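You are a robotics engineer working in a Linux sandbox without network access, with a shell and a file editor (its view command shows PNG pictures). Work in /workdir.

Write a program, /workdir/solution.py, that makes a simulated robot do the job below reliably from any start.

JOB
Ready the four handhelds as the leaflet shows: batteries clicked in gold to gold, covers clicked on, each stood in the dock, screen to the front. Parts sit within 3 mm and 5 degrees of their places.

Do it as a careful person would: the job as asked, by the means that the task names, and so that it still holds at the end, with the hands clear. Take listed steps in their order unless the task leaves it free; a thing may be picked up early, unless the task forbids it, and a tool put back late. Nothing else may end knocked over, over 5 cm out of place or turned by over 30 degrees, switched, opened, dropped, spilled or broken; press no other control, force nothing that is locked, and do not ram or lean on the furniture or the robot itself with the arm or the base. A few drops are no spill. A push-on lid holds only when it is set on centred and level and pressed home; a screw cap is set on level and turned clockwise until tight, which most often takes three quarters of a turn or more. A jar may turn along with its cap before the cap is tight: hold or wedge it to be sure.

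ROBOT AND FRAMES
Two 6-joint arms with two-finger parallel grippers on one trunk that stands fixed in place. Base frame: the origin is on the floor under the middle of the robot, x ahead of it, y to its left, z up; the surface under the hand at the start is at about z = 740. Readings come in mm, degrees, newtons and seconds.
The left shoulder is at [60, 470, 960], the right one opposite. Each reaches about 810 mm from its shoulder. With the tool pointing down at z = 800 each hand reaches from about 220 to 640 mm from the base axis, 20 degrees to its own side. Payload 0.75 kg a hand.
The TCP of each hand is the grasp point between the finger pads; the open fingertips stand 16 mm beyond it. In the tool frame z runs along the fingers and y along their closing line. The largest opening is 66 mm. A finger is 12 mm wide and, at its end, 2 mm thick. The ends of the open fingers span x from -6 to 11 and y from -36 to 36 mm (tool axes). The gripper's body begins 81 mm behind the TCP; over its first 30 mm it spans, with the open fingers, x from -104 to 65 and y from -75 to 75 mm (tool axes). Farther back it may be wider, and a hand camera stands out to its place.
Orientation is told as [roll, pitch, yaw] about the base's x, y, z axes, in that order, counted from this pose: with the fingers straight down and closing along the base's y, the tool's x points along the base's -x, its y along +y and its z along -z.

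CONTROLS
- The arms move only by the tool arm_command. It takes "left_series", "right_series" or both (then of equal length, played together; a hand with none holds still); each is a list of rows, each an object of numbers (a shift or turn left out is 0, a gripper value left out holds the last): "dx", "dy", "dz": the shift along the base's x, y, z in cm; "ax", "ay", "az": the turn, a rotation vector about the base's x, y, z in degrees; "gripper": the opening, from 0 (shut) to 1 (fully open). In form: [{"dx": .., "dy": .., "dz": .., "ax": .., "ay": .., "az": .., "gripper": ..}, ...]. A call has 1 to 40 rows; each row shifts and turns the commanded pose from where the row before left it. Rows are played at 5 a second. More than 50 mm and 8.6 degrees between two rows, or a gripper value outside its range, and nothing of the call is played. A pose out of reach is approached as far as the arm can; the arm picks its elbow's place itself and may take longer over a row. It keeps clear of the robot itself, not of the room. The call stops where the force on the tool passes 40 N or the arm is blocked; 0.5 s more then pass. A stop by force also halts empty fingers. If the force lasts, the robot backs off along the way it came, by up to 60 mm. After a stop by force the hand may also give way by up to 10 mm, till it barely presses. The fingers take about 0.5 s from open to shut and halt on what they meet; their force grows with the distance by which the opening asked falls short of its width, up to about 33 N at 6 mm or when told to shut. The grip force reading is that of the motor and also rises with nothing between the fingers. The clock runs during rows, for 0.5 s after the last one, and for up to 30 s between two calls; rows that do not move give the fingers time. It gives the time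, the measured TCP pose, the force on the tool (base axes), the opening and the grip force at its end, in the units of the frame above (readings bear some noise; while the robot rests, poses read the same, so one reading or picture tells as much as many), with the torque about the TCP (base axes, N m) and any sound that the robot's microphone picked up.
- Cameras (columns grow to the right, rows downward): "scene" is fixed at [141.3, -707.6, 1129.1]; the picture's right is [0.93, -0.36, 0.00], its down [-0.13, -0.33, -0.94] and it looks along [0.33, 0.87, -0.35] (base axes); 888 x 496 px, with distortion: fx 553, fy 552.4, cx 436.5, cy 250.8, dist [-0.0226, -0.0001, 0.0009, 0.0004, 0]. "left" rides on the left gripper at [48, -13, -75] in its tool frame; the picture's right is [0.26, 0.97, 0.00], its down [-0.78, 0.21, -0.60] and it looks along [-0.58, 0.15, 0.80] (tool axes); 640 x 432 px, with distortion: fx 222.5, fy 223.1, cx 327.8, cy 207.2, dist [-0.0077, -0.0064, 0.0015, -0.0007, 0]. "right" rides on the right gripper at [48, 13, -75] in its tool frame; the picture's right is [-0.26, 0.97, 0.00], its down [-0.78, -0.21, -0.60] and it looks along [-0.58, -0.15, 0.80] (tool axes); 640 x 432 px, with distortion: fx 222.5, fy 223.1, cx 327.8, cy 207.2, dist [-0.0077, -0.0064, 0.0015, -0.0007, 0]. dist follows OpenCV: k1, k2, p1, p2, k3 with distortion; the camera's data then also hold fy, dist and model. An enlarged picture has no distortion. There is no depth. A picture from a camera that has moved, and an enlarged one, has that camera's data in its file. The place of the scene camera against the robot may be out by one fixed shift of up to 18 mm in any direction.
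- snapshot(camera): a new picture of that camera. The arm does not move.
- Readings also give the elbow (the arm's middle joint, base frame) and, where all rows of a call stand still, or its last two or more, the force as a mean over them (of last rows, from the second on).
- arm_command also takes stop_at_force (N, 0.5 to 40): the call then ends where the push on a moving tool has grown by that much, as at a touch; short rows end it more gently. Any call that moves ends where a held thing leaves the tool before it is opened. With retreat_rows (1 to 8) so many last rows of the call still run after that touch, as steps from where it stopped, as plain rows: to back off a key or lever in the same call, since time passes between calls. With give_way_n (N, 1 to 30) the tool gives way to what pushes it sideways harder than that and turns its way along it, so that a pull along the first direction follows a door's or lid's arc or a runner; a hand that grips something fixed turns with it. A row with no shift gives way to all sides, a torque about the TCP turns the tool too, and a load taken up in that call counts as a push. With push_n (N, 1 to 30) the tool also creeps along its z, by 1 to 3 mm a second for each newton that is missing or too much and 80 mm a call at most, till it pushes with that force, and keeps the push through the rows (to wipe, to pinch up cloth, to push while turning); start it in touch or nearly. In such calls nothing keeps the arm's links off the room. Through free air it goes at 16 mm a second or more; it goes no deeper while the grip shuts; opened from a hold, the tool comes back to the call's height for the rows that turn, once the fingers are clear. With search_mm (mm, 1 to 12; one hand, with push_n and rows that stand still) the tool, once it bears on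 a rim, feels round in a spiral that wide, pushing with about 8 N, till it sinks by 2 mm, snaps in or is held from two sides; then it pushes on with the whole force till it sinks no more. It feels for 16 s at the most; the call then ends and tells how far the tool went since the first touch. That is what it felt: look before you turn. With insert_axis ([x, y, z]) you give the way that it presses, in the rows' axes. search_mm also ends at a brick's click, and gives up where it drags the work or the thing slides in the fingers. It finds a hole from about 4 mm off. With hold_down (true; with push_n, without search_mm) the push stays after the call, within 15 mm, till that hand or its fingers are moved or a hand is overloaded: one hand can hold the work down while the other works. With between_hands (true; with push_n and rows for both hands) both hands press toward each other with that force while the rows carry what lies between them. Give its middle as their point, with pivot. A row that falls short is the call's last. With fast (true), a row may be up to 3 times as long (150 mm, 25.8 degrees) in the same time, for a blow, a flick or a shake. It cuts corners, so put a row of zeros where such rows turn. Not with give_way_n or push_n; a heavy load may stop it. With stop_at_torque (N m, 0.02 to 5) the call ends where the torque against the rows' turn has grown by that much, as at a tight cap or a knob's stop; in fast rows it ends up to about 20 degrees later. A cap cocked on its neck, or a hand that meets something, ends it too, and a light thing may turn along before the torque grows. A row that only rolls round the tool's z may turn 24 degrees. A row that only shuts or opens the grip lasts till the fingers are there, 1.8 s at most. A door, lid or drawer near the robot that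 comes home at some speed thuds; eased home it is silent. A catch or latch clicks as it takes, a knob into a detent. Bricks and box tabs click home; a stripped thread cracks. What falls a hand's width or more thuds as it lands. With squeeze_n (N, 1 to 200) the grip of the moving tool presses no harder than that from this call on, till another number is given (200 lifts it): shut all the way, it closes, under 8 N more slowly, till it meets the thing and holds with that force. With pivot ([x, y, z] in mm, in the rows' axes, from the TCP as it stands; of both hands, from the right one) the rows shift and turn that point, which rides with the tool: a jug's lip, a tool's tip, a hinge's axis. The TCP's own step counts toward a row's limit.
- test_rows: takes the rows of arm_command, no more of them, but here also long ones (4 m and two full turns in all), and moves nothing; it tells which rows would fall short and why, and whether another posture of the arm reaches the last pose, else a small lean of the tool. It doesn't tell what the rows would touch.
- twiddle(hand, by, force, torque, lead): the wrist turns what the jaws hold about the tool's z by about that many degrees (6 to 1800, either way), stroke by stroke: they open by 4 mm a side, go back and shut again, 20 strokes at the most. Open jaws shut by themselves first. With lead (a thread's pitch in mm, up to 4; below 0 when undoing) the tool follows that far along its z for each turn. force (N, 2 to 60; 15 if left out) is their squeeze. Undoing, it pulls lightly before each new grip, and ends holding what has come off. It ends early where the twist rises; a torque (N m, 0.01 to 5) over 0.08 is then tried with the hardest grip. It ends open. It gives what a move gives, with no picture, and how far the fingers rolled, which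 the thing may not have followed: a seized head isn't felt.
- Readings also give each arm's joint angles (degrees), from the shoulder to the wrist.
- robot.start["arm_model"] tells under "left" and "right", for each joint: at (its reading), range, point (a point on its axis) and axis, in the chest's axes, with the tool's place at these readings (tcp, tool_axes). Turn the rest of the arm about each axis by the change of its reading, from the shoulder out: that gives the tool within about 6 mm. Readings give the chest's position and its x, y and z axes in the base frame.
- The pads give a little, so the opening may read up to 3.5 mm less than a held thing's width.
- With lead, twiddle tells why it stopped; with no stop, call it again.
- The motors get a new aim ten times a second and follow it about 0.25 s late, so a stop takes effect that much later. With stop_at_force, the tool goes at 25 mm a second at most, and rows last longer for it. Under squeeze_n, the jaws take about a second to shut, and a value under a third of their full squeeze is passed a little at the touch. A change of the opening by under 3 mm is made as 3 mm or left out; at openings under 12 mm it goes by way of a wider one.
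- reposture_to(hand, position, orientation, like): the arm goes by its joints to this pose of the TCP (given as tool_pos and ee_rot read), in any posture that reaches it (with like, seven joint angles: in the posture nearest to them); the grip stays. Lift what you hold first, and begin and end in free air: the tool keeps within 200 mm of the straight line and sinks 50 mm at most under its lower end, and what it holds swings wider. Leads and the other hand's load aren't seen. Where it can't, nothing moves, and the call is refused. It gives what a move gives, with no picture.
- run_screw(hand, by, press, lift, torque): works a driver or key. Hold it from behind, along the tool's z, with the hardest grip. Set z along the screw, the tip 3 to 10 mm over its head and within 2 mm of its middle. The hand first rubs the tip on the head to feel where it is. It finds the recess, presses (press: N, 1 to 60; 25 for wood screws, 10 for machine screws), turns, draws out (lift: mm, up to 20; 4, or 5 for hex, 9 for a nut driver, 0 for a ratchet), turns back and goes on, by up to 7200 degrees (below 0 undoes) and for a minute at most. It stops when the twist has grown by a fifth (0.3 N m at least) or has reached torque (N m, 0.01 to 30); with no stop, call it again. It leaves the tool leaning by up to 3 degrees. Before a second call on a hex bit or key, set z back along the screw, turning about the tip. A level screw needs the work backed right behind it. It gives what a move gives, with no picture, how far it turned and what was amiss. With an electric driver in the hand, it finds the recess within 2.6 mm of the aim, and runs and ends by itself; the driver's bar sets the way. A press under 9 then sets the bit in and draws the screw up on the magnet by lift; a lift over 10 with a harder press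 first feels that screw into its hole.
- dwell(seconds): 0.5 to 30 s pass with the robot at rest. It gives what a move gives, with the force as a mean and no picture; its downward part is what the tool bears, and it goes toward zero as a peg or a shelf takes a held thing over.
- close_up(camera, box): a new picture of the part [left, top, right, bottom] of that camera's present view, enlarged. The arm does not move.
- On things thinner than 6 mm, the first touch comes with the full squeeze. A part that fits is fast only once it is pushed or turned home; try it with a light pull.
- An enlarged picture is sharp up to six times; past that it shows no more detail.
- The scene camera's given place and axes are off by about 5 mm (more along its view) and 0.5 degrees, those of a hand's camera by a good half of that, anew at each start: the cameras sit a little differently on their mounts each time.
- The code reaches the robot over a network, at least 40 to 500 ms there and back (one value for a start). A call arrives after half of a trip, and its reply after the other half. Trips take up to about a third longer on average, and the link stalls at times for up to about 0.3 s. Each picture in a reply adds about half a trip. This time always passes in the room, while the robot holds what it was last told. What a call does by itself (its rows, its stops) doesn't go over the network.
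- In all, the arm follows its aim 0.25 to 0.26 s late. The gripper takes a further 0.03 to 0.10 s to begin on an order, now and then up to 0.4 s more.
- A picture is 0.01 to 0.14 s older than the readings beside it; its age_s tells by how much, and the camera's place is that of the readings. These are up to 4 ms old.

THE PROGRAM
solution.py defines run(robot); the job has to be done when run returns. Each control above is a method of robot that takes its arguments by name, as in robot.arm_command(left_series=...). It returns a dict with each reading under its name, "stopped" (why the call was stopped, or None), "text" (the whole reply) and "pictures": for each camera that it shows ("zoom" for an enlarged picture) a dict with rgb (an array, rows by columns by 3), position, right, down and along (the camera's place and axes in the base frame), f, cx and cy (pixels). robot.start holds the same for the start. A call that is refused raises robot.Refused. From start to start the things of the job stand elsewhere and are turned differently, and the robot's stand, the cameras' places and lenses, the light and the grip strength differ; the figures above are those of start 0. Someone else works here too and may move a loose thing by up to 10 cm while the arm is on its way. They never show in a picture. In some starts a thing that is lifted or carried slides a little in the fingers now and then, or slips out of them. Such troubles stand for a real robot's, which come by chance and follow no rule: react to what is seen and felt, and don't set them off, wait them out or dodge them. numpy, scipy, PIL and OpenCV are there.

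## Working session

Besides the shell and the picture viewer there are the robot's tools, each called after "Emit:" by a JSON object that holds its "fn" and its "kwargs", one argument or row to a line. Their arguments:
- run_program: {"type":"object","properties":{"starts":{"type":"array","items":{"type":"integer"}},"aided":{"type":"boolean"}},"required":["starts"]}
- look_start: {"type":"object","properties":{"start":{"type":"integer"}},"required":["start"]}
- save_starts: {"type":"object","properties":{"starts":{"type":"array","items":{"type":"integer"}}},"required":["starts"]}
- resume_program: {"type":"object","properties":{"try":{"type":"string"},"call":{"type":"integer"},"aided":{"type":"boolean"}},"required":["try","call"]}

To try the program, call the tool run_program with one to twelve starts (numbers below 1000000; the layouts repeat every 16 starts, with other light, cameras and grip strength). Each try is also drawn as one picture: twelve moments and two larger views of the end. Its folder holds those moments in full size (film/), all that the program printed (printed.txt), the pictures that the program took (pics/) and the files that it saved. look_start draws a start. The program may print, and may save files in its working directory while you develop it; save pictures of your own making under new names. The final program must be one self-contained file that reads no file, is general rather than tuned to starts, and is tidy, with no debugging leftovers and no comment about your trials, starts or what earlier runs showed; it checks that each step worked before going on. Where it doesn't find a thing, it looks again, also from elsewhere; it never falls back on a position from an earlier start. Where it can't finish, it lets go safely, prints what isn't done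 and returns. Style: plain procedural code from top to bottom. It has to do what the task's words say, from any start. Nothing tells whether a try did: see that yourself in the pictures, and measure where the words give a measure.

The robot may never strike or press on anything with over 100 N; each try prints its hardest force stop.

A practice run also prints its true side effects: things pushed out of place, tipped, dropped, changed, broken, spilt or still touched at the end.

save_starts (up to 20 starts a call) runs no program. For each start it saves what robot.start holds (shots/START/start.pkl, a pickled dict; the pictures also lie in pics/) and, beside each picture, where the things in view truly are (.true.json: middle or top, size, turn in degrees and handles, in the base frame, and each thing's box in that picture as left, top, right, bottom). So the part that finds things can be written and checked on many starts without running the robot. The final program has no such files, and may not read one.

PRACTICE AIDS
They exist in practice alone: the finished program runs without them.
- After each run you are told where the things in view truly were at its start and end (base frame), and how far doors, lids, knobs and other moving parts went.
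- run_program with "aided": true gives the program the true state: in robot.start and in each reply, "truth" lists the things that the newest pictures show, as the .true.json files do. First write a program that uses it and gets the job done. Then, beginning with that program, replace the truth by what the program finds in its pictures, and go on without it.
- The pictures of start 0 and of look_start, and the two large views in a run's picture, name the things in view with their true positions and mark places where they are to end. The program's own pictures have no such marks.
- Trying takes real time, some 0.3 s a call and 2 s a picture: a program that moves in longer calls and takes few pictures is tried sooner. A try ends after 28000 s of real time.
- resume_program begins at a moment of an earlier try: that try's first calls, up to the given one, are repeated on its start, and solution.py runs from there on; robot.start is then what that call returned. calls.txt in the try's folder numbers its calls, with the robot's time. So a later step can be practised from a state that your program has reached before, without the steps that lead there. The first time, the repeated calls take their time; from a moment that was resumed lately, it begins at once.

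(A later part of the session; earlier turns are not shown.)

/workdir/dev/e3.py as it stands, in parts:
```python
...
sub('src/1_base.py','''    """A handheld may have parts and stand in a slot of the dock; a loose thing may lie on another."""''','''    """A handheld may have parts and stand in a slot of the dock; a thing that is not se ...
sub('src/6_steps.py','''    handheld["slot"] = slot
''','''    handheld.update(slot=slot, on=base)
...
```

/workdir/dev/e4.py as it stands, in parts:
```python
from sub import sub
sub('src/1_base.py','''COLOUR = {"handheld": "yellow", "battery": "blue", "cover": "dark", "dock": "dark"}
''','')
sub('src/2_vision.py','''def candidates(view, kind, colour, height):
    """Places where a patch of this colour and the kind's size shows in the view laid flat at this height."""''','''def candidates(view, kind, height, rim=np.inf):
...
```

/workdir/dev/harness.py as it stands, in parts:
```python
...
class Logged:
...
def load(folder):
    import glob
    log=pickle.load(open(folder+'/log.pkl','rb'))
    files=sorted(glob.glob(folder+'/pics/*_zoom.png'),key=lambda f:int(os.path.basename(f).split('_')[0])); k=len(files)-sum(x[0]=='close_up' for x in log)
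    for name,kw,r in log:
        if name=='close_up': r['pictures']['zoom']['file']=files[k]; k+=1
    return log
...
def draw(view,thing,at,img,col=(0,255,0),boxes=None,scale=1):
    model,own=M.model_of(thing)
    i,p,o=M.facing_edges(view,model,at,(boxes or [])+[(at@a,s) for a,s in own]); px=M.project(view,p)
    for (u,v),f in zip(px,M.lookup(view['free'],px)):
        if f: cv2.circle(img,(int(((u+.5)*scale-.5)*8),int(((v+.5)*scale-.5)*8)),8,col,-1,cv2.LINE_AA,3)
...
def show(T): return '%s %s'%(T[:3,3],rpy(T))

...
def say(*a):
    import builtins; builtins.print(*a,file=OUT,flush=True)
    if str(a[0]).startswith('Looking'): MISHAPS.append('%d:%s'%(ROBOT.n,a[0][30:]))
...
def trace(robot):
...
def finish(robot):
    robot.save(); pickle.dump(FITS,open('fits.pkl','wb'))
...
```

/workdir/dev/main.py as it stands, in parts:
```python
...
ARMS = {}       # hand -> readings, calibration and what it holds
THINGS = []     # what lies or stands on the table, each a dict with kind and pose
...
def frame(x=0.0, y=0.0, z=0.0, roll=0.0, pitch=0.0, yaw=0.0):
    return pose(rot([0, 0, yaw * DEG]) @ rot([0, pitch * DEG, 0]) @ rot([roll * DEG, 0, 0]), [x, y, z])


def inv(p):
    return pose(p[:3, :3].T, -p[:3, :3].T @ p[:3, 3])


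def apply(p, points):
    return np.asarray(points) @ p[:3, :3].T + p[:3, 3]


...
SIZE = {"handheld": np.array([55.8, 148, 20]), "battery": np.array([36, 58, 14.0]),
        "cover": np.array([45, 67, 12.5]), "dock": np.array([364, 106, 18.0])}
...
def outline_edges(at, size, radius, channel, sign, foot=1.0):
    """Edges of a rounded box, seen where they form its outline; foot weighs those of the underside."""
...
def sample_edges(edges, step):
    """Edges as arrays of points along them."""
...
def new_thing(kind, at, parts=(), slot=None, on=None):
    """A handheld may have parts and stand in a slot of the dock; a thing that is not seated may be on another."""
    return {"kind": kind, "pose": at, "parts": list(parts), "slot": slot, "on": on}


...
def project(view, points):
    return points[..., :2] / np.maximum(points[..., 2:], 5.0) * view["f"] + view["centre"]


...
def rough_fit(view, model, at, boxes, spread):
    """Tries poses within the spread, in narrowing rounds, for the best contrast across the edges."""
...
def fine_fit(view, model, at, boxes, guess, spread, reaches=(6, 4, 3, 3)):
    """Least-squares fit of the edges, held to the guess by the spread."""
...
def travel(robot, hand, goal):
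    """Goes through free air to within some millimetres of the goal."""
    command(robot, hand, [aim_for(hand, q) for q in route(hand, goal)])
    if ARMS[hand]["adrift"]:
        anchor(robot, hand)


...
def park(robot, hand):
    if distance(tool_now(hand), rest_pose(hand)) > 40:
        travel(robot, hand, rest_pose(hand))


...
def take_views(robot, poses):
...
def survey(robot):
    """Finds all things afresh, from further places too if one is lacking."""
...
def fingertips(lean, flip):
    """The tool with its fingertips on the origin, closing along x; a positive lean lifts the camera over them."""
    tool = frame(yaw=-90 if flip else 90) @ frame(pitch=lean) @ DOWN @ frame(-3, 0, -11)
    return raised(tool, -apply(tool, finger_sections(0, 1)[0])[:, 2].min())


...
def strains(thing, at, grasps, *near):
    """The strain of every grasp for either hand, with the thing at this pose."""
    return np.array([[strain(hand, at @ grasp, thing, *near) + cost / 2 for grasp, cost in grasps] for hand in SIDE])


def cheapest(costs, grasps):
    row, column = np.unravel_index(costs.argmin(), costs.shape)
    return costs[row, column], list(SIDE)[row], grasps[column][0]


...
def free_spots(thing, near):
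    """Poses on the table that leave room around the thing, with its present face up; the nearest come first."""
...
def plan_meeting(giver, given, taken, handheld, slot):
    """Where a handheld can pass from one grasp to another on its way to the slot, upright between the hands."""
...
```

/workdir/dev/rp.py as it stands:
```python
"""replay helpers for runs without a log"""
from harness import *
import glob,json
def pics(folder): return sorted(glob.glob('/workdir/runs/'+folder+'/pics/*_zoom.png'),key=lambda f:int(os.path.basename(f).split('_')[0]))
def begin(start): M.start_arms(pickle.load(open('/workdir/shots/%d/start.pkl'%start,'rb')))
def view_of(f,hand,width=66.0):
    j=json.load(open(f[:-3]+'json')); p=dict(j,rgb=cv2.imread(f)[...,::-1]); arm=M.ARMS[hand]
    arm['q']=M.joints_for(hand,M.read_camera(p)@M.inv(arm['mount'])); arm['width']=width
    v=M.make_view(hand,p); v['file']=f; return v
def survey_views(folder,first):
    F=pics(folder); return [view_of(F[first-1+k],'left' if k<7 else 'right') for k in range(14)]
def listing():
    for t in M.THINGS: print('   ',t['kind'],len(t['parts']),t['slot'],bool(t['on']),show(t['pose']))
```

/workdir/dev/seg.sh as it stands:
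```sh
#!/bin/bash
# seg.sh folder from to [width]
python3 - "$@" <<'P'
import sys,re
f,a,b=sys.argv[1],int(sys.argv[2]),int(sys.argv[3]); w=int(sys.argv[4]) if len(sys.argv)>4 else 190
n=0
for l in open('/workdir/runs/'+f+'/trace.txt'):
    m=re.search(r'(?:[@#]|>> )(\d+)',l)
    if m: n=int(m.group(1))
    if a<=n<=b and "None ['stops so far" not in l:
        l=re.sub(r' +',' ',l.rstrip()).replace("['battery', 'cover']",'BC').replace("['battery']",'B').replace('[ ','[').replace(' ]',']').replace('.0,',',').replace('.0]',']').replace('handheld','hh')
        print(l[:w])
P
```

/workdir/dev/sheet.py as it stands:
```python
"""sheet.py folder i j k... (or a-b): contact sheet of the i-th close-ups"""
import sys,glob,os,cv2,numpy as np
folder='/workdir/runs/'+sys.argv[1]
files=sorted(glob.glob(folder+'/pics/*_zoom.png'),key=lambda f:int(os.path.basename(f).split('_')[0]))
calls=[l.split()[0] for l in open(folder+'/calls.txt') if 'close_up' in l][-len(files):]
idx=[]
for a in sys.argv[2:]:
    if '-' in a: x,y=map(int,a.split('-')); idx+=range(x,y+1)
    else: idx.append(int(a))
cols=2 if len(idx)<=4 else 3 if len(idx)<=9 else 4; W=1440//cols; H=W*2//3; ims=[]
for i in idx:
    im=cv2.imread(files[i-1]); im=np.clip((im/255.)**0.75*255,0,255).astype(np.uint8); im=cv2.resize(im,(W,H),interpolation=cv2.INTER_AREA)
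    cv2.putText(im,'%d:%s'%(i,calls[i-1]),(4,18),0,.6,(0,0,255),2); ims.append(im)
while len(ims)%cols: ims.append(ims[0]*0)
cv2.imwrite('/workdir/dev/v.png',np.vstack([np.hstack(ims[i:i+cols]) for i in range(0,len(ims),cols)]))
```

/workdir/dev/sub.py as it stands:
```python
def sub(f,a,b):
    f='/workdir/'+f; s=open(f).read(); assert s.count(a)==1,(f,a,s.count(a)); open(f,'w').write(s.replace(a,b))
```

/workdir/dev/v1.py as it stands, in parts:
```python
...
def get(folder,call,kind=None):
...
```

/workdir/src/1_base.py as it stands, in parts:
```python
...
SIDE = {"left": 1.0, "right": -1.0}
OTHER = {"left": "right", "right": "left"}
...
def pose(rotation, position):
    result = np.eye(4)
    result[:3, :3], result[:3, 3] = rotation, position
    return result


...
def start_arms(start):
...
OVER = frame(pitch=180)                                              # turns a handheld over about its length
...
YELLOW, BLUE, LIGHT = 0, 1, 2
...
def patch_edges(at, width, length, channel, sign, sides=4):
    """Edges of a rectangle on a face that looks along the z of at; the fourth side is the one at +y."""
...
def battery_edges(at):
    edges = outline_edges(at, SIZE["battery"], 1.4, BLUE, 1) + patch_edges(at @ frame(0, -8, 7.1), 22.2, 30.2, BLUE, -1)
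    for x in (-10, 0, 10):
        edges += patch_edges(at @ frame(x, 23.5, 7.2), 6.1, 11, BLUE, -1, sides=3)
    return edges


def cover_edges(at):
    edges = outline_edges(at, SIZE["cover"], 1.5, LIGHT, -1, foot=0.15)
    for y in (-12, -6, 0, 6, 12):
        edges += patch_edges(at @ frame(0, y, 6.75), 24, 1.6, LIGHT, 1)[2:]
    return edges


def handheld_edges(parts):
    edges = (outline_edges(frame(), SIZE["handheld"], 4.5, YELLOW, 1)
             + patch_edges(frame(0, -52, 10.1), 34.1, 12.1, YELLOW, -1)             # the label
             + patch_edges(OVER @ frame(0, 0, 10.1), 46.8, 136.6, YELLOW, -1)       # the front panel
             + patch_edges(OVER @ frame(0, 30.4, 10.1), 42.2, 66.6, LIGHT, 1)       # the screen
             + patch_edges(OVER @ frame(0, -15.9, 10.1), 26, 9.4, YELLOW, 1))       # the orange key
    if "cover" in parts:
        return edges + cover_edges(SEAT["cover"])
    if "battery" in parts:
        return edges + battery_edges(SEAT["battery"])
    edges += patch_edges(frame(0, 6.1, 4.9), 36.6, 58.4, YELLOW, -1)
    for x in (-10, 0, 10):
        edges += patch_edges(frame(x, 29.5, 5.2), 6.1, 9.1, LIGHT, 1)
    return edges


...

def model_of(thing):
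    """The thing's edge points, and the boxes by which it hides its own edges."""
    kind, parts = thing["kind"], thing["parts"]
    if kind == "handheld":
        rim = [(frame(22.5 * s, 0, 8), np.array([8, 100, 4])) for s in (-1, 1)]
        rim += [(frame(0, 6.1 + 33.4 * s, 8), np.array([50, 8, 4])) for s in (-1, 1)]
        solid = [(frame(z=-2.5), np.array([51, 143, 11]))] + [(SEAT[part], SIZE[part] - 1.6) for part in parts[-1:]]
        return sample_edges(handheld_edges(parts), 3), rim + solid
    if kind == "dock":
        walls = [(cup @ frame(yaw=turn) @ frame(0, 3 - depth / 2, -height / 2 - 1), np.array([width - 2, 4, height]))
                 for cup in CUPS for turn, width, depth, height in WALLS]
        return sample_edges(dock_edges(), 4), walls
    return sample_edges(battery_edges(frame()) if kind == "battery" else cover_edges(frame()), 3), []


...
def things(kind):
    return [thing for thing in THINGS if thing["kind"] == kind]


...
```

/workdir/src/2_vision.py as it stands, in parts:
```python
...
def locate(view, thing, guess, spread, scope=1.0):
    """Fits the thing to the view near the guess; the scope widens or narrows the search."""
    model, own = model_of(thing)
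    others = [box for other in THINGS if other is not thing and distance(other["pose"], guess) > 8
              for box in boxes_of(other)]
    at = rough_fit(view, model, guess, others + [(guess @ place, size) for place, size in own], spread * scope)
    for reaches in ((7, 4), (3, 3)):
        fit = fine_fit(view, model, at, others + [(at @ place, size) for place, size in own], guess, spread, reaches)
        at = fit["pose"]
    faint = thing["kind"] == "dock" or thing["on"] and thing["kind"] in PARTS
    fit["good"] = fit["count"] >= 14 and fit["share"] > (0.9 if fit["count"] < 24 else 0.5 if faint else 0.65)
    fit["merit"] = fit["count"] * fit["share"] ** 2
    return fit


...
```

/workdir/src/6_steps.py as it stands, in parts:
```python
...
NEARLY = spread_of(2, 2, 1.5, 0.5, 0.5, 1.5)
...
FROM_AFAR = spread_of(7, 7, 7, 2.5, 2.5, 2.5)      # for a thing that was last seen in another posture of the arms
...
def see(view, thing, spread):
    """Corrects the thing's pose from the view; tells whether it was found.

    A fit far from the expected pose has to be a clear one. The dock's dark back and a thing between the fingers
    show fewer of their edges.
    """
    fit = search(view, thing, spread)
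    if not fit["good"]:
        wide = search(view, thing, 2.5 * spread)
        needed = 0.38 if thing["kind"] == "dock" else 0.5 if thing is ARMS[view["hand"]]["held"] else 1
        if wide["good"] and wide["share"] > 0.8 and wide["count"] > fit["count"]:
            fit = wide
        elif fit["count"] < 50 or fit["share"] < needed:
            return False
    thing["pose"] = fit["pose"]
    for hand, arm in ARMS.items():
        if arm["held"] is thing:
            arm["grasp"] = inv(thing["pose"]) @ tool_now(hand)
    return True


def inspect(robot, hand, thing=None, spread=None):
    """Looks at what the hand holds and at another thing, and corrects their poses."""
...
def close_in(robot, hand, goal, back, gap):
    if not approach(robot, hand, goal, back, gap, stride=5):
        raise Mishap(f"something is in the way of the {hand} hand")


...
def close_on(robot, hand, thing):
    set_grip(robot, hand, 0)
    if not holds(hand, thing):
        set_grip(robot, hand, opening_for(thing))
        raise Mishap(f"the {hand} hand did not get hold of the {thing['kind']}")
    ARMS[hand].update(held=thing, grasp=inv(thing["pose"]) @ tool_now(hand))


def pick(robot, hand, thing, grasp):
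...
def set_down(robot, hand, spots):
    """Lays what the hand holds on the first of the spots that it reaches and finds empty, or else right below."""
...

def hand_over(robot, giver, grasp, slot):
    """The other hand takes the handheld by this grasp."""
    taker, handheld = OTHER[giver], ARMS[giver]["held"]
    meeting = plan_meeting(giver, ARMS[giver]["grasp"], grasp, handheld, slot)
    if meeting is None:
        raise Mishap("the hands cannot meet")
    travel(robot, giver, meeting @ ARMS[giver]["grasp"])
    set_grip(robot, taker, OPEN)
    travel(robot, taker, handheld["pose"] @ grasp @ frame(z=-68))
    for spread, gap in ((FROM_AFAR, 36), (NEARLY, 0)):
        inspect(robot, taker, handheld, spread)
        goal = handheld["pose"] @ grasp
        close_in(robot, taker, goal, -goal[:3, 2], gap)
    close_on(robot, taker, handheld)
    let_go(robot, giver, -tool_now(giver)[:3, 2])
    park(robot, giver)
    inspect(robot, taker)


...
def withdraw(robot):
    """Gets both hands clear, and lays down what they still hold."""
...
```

```bash
cd /workdir && python3 - <<'P'
import glob,pickle,os
for f in sorted(glob.glob('runs/02[7-9]*/log.pkl')+glob.glob('runs/03*/log.pkl')):
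    log=pickle.load(open(f,'rb'))
    for n,(name,kw,r) in enumerate(log):
        if r.get('stopped') and 'left the tool' in r['stopped']:
            h='left' if 'left_series' in kw else 'right'
            prev=[x[2] for x in log[:n] if h+'_tool_pos' in x[2]][-1]
            print(f[5:-8],n,len(log),h,'w',prev[h+'_grip_width'],r['stopped'][:18],'of',len(kw[h+'_series']),'from',prev[h+'_tool_pos'],'to',r[h+'_tool_pos'],r[h+'_grip_width'],[l for l in r['text'].split('\n') if 'heard' in l])
P
ls -d runs/02[7-9]* runs/03* | wc -l
```

```text
027_start2 91 926 left w 35.0 stopped in row 8 ( of 40 from [451.3, 379.8, 791.5] to [454.1, 335.4, 812.9] 0.0 []
027_start2 361 926 right w 35.0 stopped in row 2 ( of 2 from [335.0, -73.4, 808.9] to [328.1, -68.9, 824.8] 0.0 []
027_start2 362 926 right w 0.0 stopped in row 1 ( of 2 from [328.1, -68.9, 824.8] to [328.1, -68.9, 824.8] 0.0 []
028_start11 874 1009 left w 55.7 stopped in row 3 ( of 31 from [327.2, 90.8, 786.0] to [314.6, 89.2, 865.0] 0.0 []
028_start3 53 1153 left w 34.9 stopped in row 15  of 27 from [420.7, 274.0, 792.4] to [373.9, 208.2, 811.3] 0.0 []
032_start9 52 823 left w 35.0 stopped in row 9 ( of 27 from [369.9, 357.1, 794.5] to [378.5, 287.7, 815.8] 0.0 []
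037_start16 70 924 left w 35.1 stopped in row 6 ( of 7 from [402.9, 399.6, 794.6] to [400.5, 262.4, 819.8] 0.0 []
37
```

```bash
cd /workdir && python3 dev/sheet.py 038_start104 92 100 206 207
```

```text
(no output)
```

View /workdir/dev/v.png

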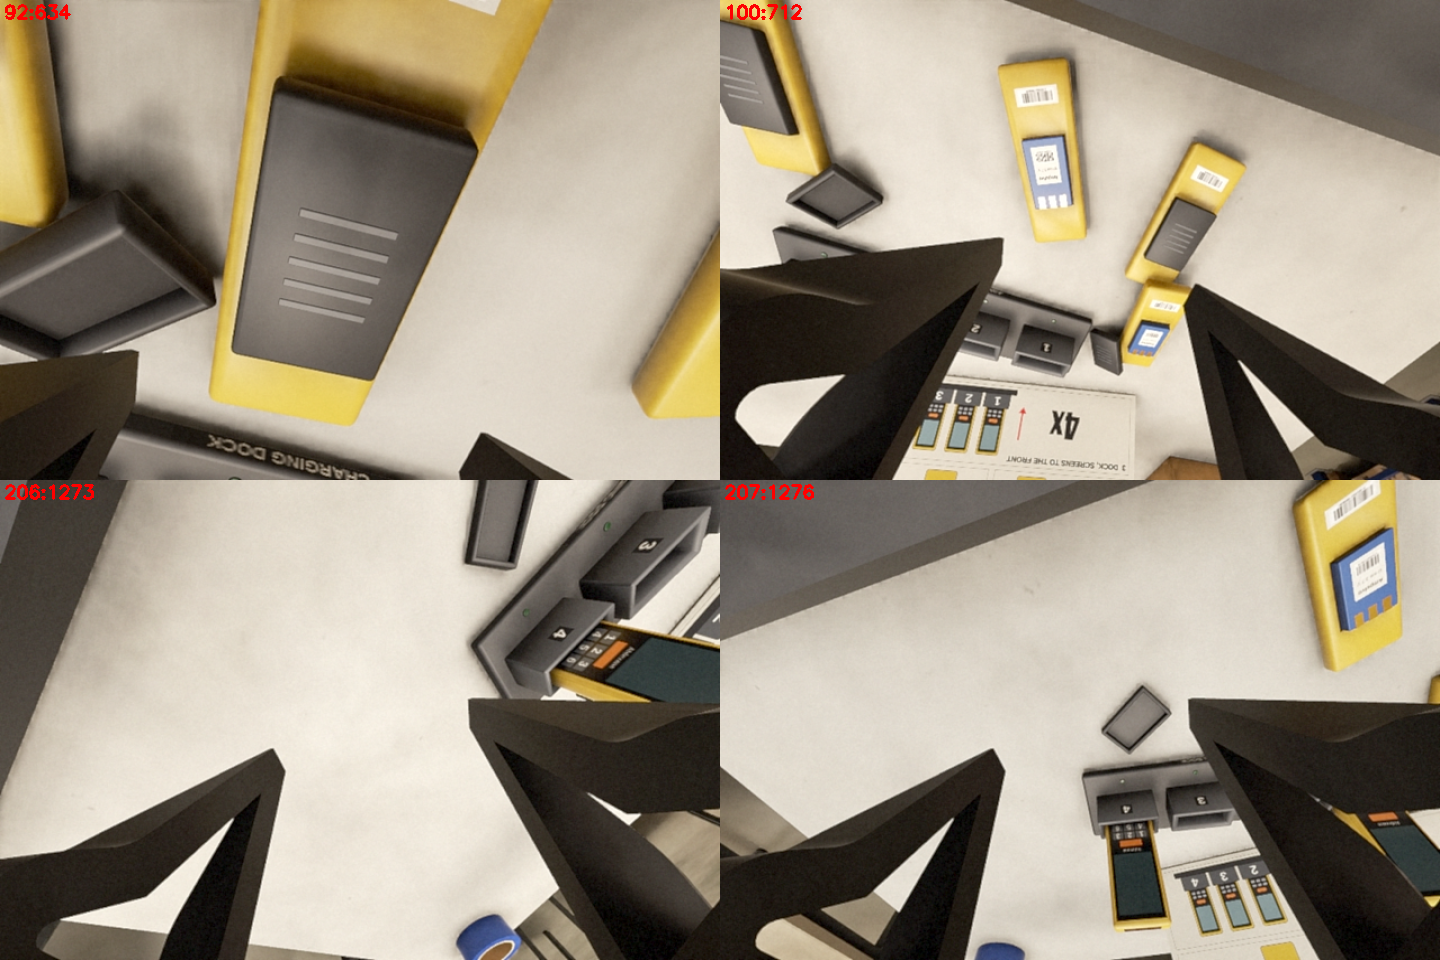

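```bash
cd /workdir && cp -r src dev/src_038 && cp dev/main.py dev/main_038.py && cat > dev/fc.py <<'P'
"""fits the flipped cover's inner dimensions"""
from rp import *
A,T,G=pickle.load(open('r104.pkl','rb')); M.ARMS.update(A); M.THINGS[:]=T
F=pics('038_start104')
for i,hand in ((92,'left'),(93,'left'),(207,'right'),(206,'right'),(100,'left')):
    v=view_of(F[i-1],hand); img=cv2.imread(F[i-1])
    if i>200:
        th=M.new_thing('cover',M.frame(359,-106,746.25,yaw=-144)@M.OVER); M.THINGS[:]=[]
        model=M.sample_edges(M.outline_edges(M.OVER,M.SIZE['cover'],1.5,M.LIGHT,-1,foot=.15),3)
        at=M.rough_fit(v,model,th['pose'],[],M.LEVEL); f=M.fine_fit(v,model,at,[],at,M.LEVEL); print(i,f['count'],f['share'],show(f['pose']))
        # rectify
        u,w=np.meshgrid(np.arange(-30,30,.125),np.arange(-42,42,.125)); out=[]
        for z in (-6.25,2,4):
            P=M.apply(M.inv(v['camera'])@f['pose'],np.dstack([u,w,u*0+z])); px=M.project(v,P).astype(np.float32)
            r=cv2.remap(img,px,None,cv2.INTER_CUBIC); r=np.clip((r/255.)**.6*255,0,255).astype(np.uint8)
            cv2.rectangle(r,(int((30-18.5)*8),int((42-29.5)*8)),(int((30+18.5)*8),int((42+29.5)*8)),(0,255,0),1); out.append(r)
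        cv2.imwrite('v%d.png'%i,np.hstack(out))
cv2.imwrite('v.png',cv2.resize(np.vstack([cv2.imread('v206.png'),cv2.imread('v207.png')]),None,fx=.75,fy=.75))
P
cd dev && python3 fc.py
```

```text
207 38 0.5 [ 357.8 -107.1  742.7] [-178.5    0.4   36.5]
206 39 0.7959183673469388 [ 355.9 -108.   745.8] [-180.     0.1   35.1]
```

View /workdir/dev/v.png

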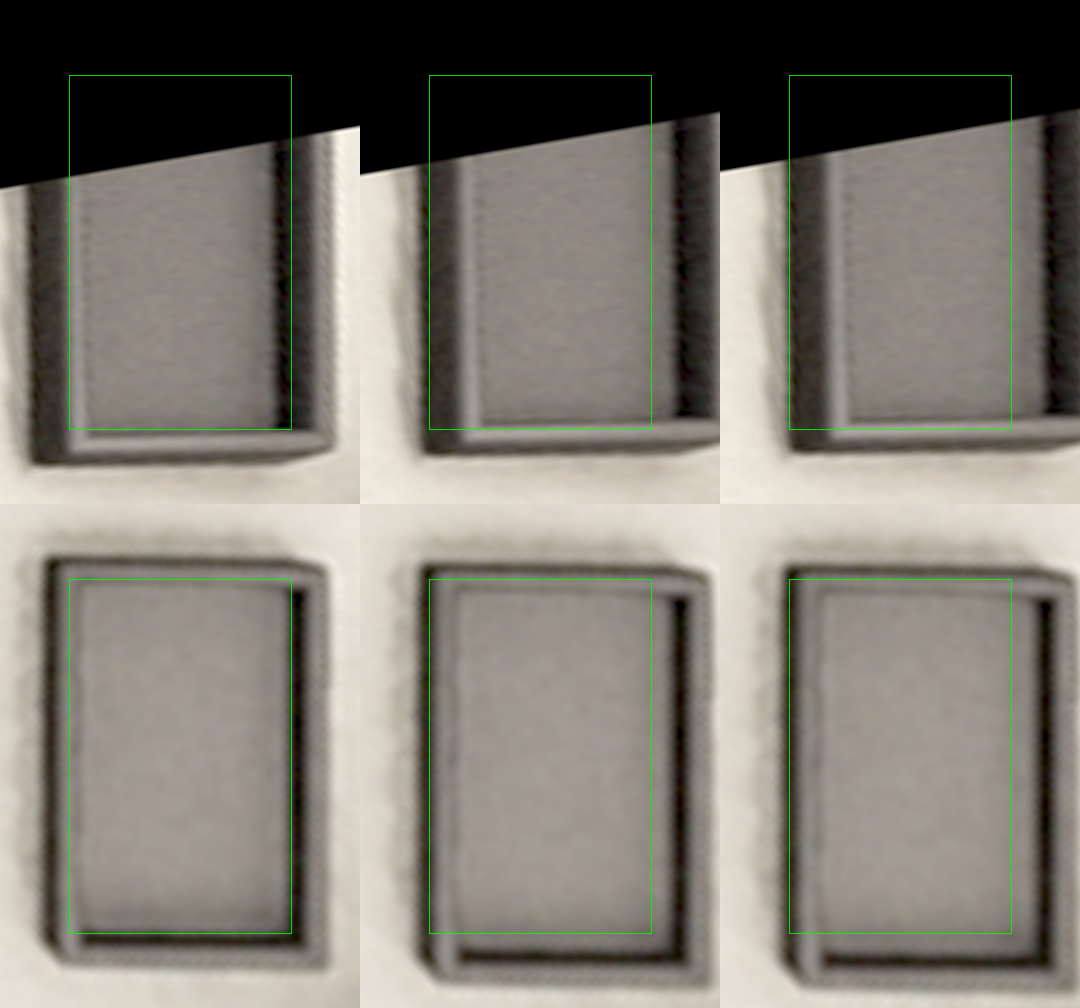

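```bash
cd /workdir && python3 - <<'P'
import sys; sys.path.insert(0,'dev')
from sub import sub
sub('src/1_base.py','''def handheld_edges(parts):''','''def underside_edges(kind):
    """A battery is plain underneath, and a cover shows the dark inner walls of its hollow."""
    if kind == "battery":
        return outline_edges(OVER, SIZE[kind], 1.4, BLUE, 1)
    edges = outline_edges(OVER, SIZE[kind], 1.5, LIGHT, -1, foot=0.15)
    for turn in range(0, 360, 90):
        length, depth = (37.5, 60) if turn % 180 == 0 else (60, 37.5)
        edges += patch_edges(frame(yaw=turn) @ frame(0, depth / 2, -1.5, roll=90), length - 4, 9.5, LIGHT, -1)[2:]
    return edges


def handheld_edges(parts):''')
sub('src/1_base.py','''def model_of(thing):
    """The thing's edge points, and the boxes by which it hides its own edges."""''','''def model_of(thing, from_below=False):
    """The thing's edge points, and the boxes by which it hides its own edges."""''')
sub('src/1_base.py','''    return sample_edges(battery_edges(frame()) if kind == "battery" else cover_edges(frame()), 3), []
''','''    if from_below:
        return sample_edges(underside_edges(kind), 3), []
    return sample_edges(battery_edges(frame()) if kind == "battery" else cover_edges(frame()), 3), []
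''')
sub('src/2_vision.py','''    model, own = model_of(thing)
    others''','''    model, own = model_of(thing, apply(inv(guess), view["camera"][:3, 3])[2] < 0)
    others''')
sub('dev/harness.py','model,own=M.model_of(thing)','model,own=M.model_of(thing,M.apply(M.inv(at),view["camera"][:3,3])[2]<0)')
sub('src/6_steps.py','''0.5 if thing is ARMS[view["hand"]]["held"] else 1''','''0.5 if any(arm["held"] is thing for arm in ARMS.values()) else 1''')
sub('src/6_steps.py','''def hand_over(robot, giver, grasp, slot):
    """The other hand takes the handheld by this grasp."""
    taker, handheld = OTHER[giver], ARMS[giver]["held"]
    meeting = plan_meeting(giver, ARMS[giver]["grasp"], grasp, handheld, slot)''','''def hand_over(robot, giver, grasp, slot=None):
    """The other hand takes the held thing by this grasp."""
    taker, thing = OTHER[giver], ARMS[giver]["held"]
    meeting = plan_meeting(giver, ARMS[giver]["grasp"], grasp, thing, slot)''')
sub('src/6_steps.py','''    travel(robot, taker, handheld["pose"] @ grasp @ frame(z=-68))
    for spread, gap in ((FROM_AFAR, 36), (NEARLY, 0)):
        inspect(robot, taker, handheld, spread)
        goal = handheld["pose"] @ grasp
        close_in(robot, taker, goal, -goal[:3, 2], gap)
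    close_on(robot, taker, handheld)''','''    travel(robot, taker, thing["pose"] @ grasp @ frame(z=-68))
    for spread, gap in ((FROM_AFAR, 36), (NEARLY, 0)):
        inspect(robot, taker, thing, spread)
        goal = thing["pose"] @ grasp
        close_in(robot, taker, goal, -goal[:3, 2], gap)
    close_on(robot, taker, thing)''')
P
python3 dev/build.py
cat > solution.py <<'P'
import sys; sys.path.insert(0,'/workdir/dev')
from harness import *
import harness as H
def run(robot):
    robot=Logged(robot); trace(robot)
    try:
        M.start_arms(robot.start); M.survey(robot)
        for kind in M.PARTS:
            G=[(M.frame(0,13,-2)@M.fingertips(lean,True),abs(lean+10)/10) for lean in (0,-10,-20,10)]
            cost,hand,grasp,part=min(((*M.cheapest(M.strains(p,p['pose'],G),G),p) for p in M.things(kind)),key=lambda o:o[0])
            M.pick(robot,hand,part,grasp)
            try: M.hand_over(robot,hand,M.OVER@M.frame(0,-11,-3)@M.fingertips(-10,True))
            except M.Mishap as e: say('mishap',e); M.withdraw(robot); continue
            hand=M.OTHER[hand]
            M.set_down(robot,hand,M.free_spots(part,M.frame(420,300*M.SIDE[hand])@M.OVER))
            M.inspect(robot,hand,part,M.ON_TABLE)
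            M.park(robot,hand)
        M.take_views(robot,M.SURVEY)
    except Exception: say(traceback.format_exc()); print('failed',robot.n)
    finally: finish(robot)
P
```

```text
1644 lines
```

Emit:
{"fn": "run_program", "kwargs": {
  "starts": [104],
  "aided": true
}}

```text
start 104: the program ran to its end; ended at 278 s after 183 calls; force stops 0; side effects: none; picture: runs/040_start104/film.png
truly, at the start (base frame, mm): charging dock middle [475.0, -6.0, 771.0], turned -95.0 degrees; handheld middle [299.0, 232.0, 750.0], turned -97.0 degrees; handheld middle [272.0, 91.0, 750.0], turned -70.0 degrees; handheld middle [312.0, -35.0, 750.0], turned -88.0 degrees; handheld middle [264.0, -143.0, 750.0], turned -87.0 degrees; battery middle [316.0, 324.0, 747.0], turned -142.0 degrees; battery cover middle [242.0, -241.0, 746.0], turned -91.0 degrees; battery middle [205.0, 376.0, 747.0], turned 37.0 degrees; battery cover middle [265.0, -356.0, 746.0], turned -100.0 degrees; battery middle [516.0, 252.0, 747.0], turned -174.0 degrees; battery cover middle [416.0, -252.0, 746.0], turned -101.0 degrees; battery middle [409.0, 533.0, 747.0], turned 56.0 degrees; battery cover middle [391.0, -364.0, 746.0], turned -114.0 degrees; leaflet middle [704.0, 92.0, 873.0], turned -84.0 degrees
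truly, at the end (base frame, mm): charging dock middle [475.0, -6.0, 771.0], turned -95.0 degrees; handheld middle [299.0, 232.0, 750.0], turned -97.0 degrees; handheld middle [272.0, 90.0, 750.0], turned -70.0 degrees; handheld middle [312.0, -35.0, 750.0], turned -88.0 degrees; handheld middle [264.0, -143.0, 750.0], turned -87.0 degrees; battery middle [316.0, 324.0, 747.0], turned -142.0 degrees; battery cover middle [242.0, -241.0, 746.0], turned -91.0 degrees; battery middle [205.0, 376.0, 747.0], turned 37.0 degrees; battery cover middle [265.0, -356.0, 746.0], turned -100.0 degrees; battery middle [516.0, 252.0, 747.0], turned -174.0 degrees; battery cover middle [326.0, 9.0, 760.0], turned -178.0 degrees; battery middle [318.0, -275.0, 747.0], turned 180.0 degrees; battery cover middle [391.0, -364.0, 746.0], turned -114.0 degrees; leaflet middle [704.0, 92.0, 873.0], turned -84.0 degrees
failed 183
```

```bash
cd /workdir && dev/seg.sh 040_start104 48 200 200 | tail -50; python3 dev/sheet.py 040_start104 17-28
```

```text
pick @48 t=73 left battery[411.6 533. 747.] [0. 10. 12.5] [180. 0. 90.]
 see #53 battery [] 116/0.95 moved [-0. 1. 1.1] [-0.2 -0.2 -0.] at [410.7 533.5 748.1] [-0.2 -0.2 55.9] true [409, 533, 747] yaw 56.0 tilt 0
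 approach @60 22 True [0.4 0.1 -0.8 -0.1 0.1 -0.1] F [0.9 0.2 3.2]
 see #62 battery [] 115/0.94 moved [0.1 0.2 -0.4] [-0. -0. -0.] at [410.6 533.8 747.7] [-0.2 -0.2 55.8] true [409, 533, 747] yaw 56.0 tilt 0
 approach @67 0 True [-2.1 -0.6 -0.3 -0.1 0.4 -0.3] F [-4.7 -1.3 2.4]
 see #71 battery [] 98/0.91 moved [0.1 -1.2 0.1] [-0.1 0.1 0.5] at [406.8 532.2 778.5] [0.6 0.6 56.2] true [405, 531, 778] yaw 56.0 tilt 1
hand_over @71 t=131 left [0. -12. -12.8] [-0. -10. 90.]
 see #76 battery [] 48/0.75 moved [1.7 -0.8 -0.6] [-4.8 1.2 0.8] at [328.8 1.2 916.] [84.8 -0.2 -178.4] true [327, 2, 917] yaw 180.0 tilt 89
 approach @84 36 True [-0.7 0.7 -0.2 0. 0. 0.] F [-4.5 -4.5 2.7]
 see #86 battery [] 57/0.89 moved [0.2 1.4 -2.2] [0.1 -0. -0.1] at [328.7 -1.7 916.6] [85. -0.1 -178.5] true [326, 1, 917] yaw 180.0 tilt 89
 approach @94 0 True [0. -0.2 -0.9 0.2 0.1 -0.1] F [-3.9 -4.6 3.2]
 see #101 battery [] 46/0.88 moved [-0.1 -1.9 0.6] [-1.2 -0.6 -0.1] at [328. 0.4 914.7] [83.8 -0.1 -179.1] true [326, 2, 917] yaw 180.0 tilt 89
set_down @101 t=173 right
 approach @109 2 True [0. -1.1 0.8 -0.1 -0.1 -0.2] F [-3.6 -4.5 8.4]
 press @109 6 [0. -1.1 2.8] F [-3.6 -4.5 8.4] False
 see #114 battery [] 49/0.77 moved [-0.2 -3.3 -0.1] [-0.1 -0.2 -0.1] at [320.3 -279.3 747.1] [179.9 0.2 179.9] true [318, -275, 747] yaw 180.0 tilt 180
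pick @115 t=195 right cover[420.9 -254.9 746.2] [0. 12. 13.8] [180. 10. 90.]
 see #119 cover [] 156/1.00 moved [-0.4 0.6 0.1] [0. 0.1 -0.1] at [420.2 -255.1 746.4] [0. 0.1 79.2] true [416, -252, 746] yaw -101.0 tilt 0
 approach @126 22 True [-0.3 0.3 0.3 0.1 0.1 -0.3] F [-0.3 -0.9 2.5]
 see #128 cover [] 156/1.00 moved [-0.1 -0. 0.3] [0.1 0.1 -0.1] at [420.2 -255.3 746.7] [0.1 0.1 79.1] true [416, -252, 746] yaw -101.0 tilt 0
 approach @133 0 True [-1.2 -1.1 0.4 -0.3 0.2 0.] F [-0.9 -1.9 3.4]
 see #137 cover [] 144/0.99 moved [-1.3 -0.3 -0.5] [-0.1 0. 0.7] at [415.8 -259.4 775.5] [0.9 1. 79.7] true [412, -256, 775] yaw -101.0 tilt 1
hand_over @137 t=219 right [0. -12. -12.8] [-0. -10. 90.]
 see #142 cover [] 105/0.78 moved [-0.4 -11.6 15.6] [0.3 2. -0.6] at [332.3 -16.9 908.9] [90. -0.1 1.7] true [330, 3, 919] yaw 180.0 tilt 93
 approach @153 36 True [0.2 1. -0.2 -0. 0. -0.] F [-4.1 4.7 3.]
 see #155 cover [] 97/0.72 moved [-1.5 1.3 -0.8] [0.3 0.2 0.7] at [329.7 -16.1 908.8] [90.3 -0.6 1.9] true [329, 3, 918] yaw 180.0 tilt 93
 approach @164 0 True [-0.5 -0.7 0.1 0.2 0. -0.] F [-2.5 4.9 2.6]
 see #171 cover [] 82/0.81 moved [0.5 2.7 -7.7] [-1.5 -0.5 -0.6] at [326.3 -9.2 911.1] [89.1 0.1 1.3] true [326, 2, 918] yaw 179.0 tilt 93
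set_down @171 t=263 left
 approach @177 2 True [-0.3 -0.4 0.1 -0.1 0.1 -0.2] F [-3.8 2.8 4.4]
 press @178 6 [-0.2 -0.6 3.] F [-4.2 4.6 7.9] False
 >> 180 None ['heard: thud']
 see #183 cover [] 36/0.30 24/0.39 moved [-12.3 -50.3 8.8] [0.6 -0.1 -2.8] at [325.8 -9.9 746.2] [0. 0. 5.1] true [326, 9, 760] yaw -178.0 tilt 155
Traceback (most recent call last):
 File "solution.py", line 16, in run
 M.inspect(robot,hand,part,M.ON_TABLE)
 ~~~~~~~~~^^^^^^^^^^^^^^^^^^^^^^^^^^^^
 File "/workdir/dev/main.py", line 1367, in inspect
 raise Mishap(f"the {thing['kind']} is not where it was")
main.Mishap: the cover is not where it was
```

View /workdir/dev/v.png

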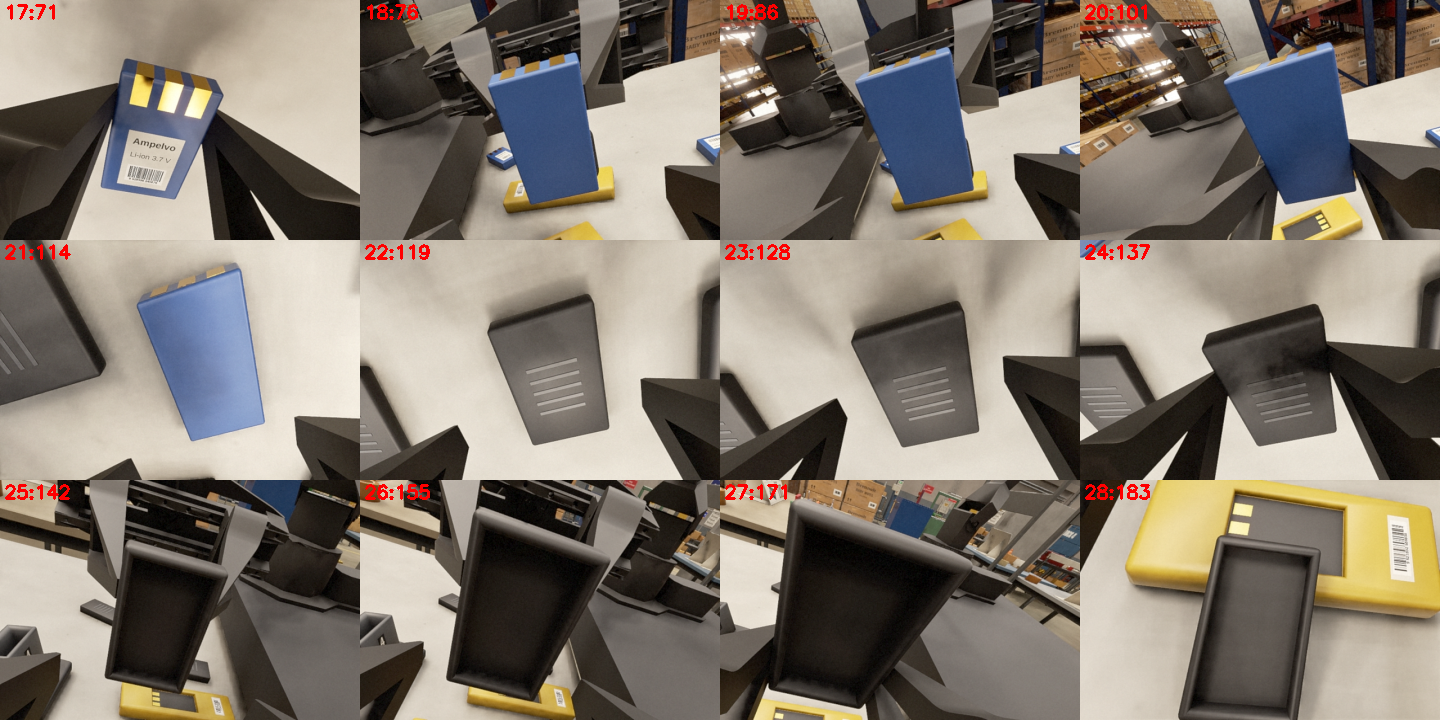

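```bash
cd /workdir/dev && cat > fb.py <<'P'
from v1 import *
out=[]
for call in (114,86,71):
    f,v,thing,p=get('/workdir/runs/040_start104',call)[0]; img=np.ascontiguousarray(p['rgb'][...,::-1])
    u,w=np.meshgrid(np.arange(-24,24,.1),np.arange(12,-12,-.1))
    P=M.apply(M.inv(v['camera'])@f['pose'],np.dstack([u,u*0+29,w])); r=cv2.remap(img,M.project(v,P).astype(np.float32),None,cv2.INTER_CUBIC)
    r=np.clip((r/255.)**.7*255,0,255).astype(np.uint8); cv2.rectangle(r,(60,50),(420,190),(0,255,0),1); out.append(r)
out2=[]
f,v,thing,p=get('/workdir/runs/040_start104',183)[0]; img=np.ascontiguousarray(p['rgb'][...,::-1]); M.THINGS[:]=[]
g=M.frame(330,7,760,yaw=-178)@M.frame(roll=25)@M.OVER
best=max((M.locate(v,dict(thing,on=True),M.frame(330,7,760,yaw=-178)@M.frame(roll=r)@M.OVER,M.ANYHOW*.6) for r in (25,-25)),key=lambda f:f['merit']); print(best['count'],best['share'],show(best['pose']))
draw(v,thing,best['pose'],img); print(img.shape)
cv2.imwrite('v.png',np.vstack([np.hstack(out),cv2.resize(img,(1440,972))]))
P
python3 fb.py
```

```text
88 0.7333333333333333 [329.6   7.8 751.2] [147.8  -1.8   4.7]
(435, 640, 3)
```

View /workdir/dev/v.png

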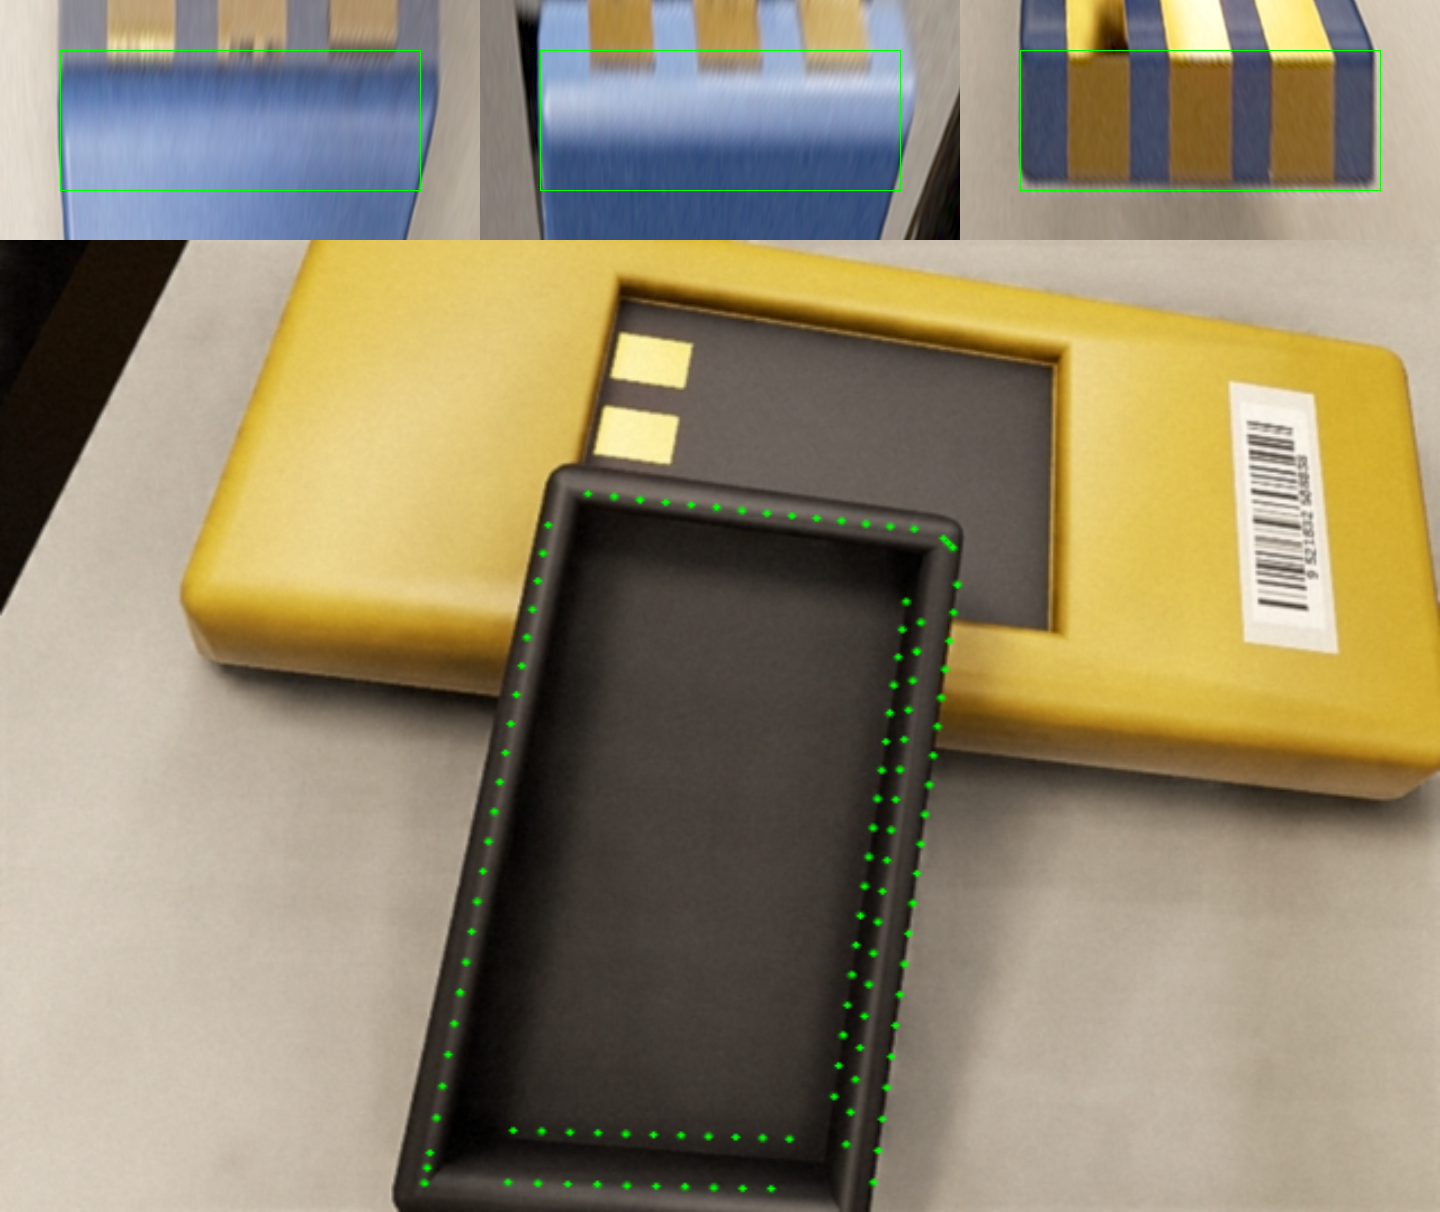

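```bash
cd /workdir/dev && cat > fb2.py <<'P'
from v1 import *
import rp
cases=[]
for call,true in ((183,M.frame(330,7,760,yaw=-178)@M.frame(roll=25)@M.OVER),(142,None),(155,None),(171,None)):
    f,v,thing,p=get('/workdir/runs/040_start104',call)[0]
    if true is None: true=M.pose(f['pose'][:3,:3],[331,0,917])
    cases.append((call,v,true,M.FROM_AFAR,p['rgb']))
A,T,G=pickle.load(open('r104.pkl','rb')); M.ARMS.update(A); F=rp.pics('038_start104'); M.THINGS[:]=[]
for i in range(196,210):
    v=rp.view_of(F[i-1],'left' if i<203 else 'right'); true=M.frame(358,-107,746.25,yaw=-144)@M.OVER
    if M.locate(v,M.new_thing('cover',true),true,M.LEVEL)['count']>10: cases.append((i,v,true,M.LEVEL,cv2.imread(F[i-1])[...,::-1]))
def variant(inner,outer,floor):
    def edges(kind):
        e=M.outline_edges(M.OVER,M.SIZE[kind],1.5,M.LIGHT,-1,foot=.15)
        if inner: e+=M.patch_edges(M.OVER@M.frame(z=5.6),45-2*inner,67-2*inner,M.LIGHT,-1)
        if outer: e+=M.patch_edges(M.OVER@M.frame(z=6),45-2*outer,67-2*outer,M.LIGHT,1)
        if floor:
            for turn in range(0,360,90):
                l,d=(37.5,60) if turn%180==0 else (60,37.5); e+=M.patch_edges(M.frame(yaw=turn)@M.frame(0,d/2,-1.5,roll=90),l-4,9.5,M.LIGHT,-1)[3:]
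        return e
    return edges
for k,var in enumerate([None,(3,0,0),(3.5,0,0),(3,0,1),(3,1,0),(3.3,1.2,1)]):
    if var: M.underside_edges=variant(*var)
    print(var); ims=[]
    for name,v,true,spread,rgb in cases:
        th=M.new_thing('cover',true); f=max((M.locate(v,th,true,spread,s) for s in (1,.5,1.6)),key=lambda f:f['merit'])
        print('   ',name,'%d/%.2f'%(f['count'],f['share']),(f['pose'][:3,3]-true[:3,3]),end='')
    print()
P
python3 fb2.py
```

```text
None
    183 111/0.97 [ 1.   1.2 -0.7]    142 104/0.78 [  1.3 -16.1  -7.8]    155 101/0.75 [-0.4 -3.2 -1.7]    171 74/0.76 [-3.1 -6.1 -4. ]    200 59/0.60 [-0.4  1.2 -0.4]    202 111/0.83 [ 1.4 -0.6 -2.1]    205 51/0.73 [1.3 0.4 0. ]    206 48/0.60 [ 0.3  1.  -0.5]    207 101/0.75 [ 1.6  0.1 -0.7]
(3, 0, 0)
    183 118/0.97 [ 0.8  0.8 -2.1]    142 115/0.81 [3.3 2.3 4.4]    155 118/0.83 [1.8 2.7 3.6]    171 87/0.82 [-0.5 -5.1 -1.8]    200 80/0.56 [-0.3  1.2 -0.5]    202 112/0.79 [ 1.4 -1.3 -2.9]    205 52/0.80 [ 0.6 -0.2 -0. ]    206 68/0.73 [ 0.9  1.4 -1.2]    207 38/0.27 [-3.7  0.2  2. ]
(3.5, 0, 0)
    183 117/0.98 [ 0.9  1.3 -0.7]    142 112/0.80 [3.4 3.  4.9]    155 108/0.77 [1.6 2.4 3.8]    171 82/0.75 [-2.3 -5.2 -3.9]    200 85/0.61 [-0.2  0.8 -0.5]    202 102/0.73 [ 1.6 -0.1 -1.6]    205 46/0.71 [ 0.6 -0.7 -0.1]    206 72/0.78 [ 1.  1. -1.]    207 33/0.24 [-2.9  0.   0.8]
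(3, 0, 1)
    183 142/0.96 [ 0.9  1.1 -1.8]    142 124/0.73 [ 3.9 -8.  -3.5]    155 137/0.80 [ 2.8 -5.  -2.3]    171 96/0.75 [-0.3 -5.2 -1.7]    200 90/0.59 [-0.   0.8 -0.7]    202 153/0.89 [ 1.4 -1.3 -2.6]    205 65/0.78 [1.3 0.4 0. ]    206 97/0.89 [ 1.3  1.7 -1.5]    207 104/0.61 [ 1.2  0.2 -0.6]
(3, 1, 0)
    183 161/0.91 [ 0.8  0.6 -1.7]    142 123/0.58 [3.3 2.2 5. ]    155 130/0.61 [ 1.7  1.2 -2.7]    171 108/0.69 [-1.9  0.1  2.6]    200 94/0.44 [-0.6  1.6 -0.3]    202 106/0.50 [ 1.4  1.4 -0.8]    205 35/0.36 [ 1.1 -2.7 -0. ]    206 80/0.58 [-0.3 -0.2  0.5]    207 113/0.53 [ 1.9 -0.6 -1.5]
(3.3, 1.2, 1)
    183 186/0.91 [ 0.9  1.1 -0.9]    142 130/0.54 [2.9 0.7 5.4]    155 146/0.61 [ 1.3  0.6 -2.7]    171 113/0.62 [-1.5 -2.3  2.1]    200 98/0.44 [-0.7  1.7  0.1]    202 143/0.60 [ 1.6  1.5 -0.3]    205 53/0.45 [ 2.5 -1.3 -0. ]    206 83/0.54 [ 0.1 -0.2  0.4]    207 141/0.59 [ 1.7 -0.4 -0.8]
```

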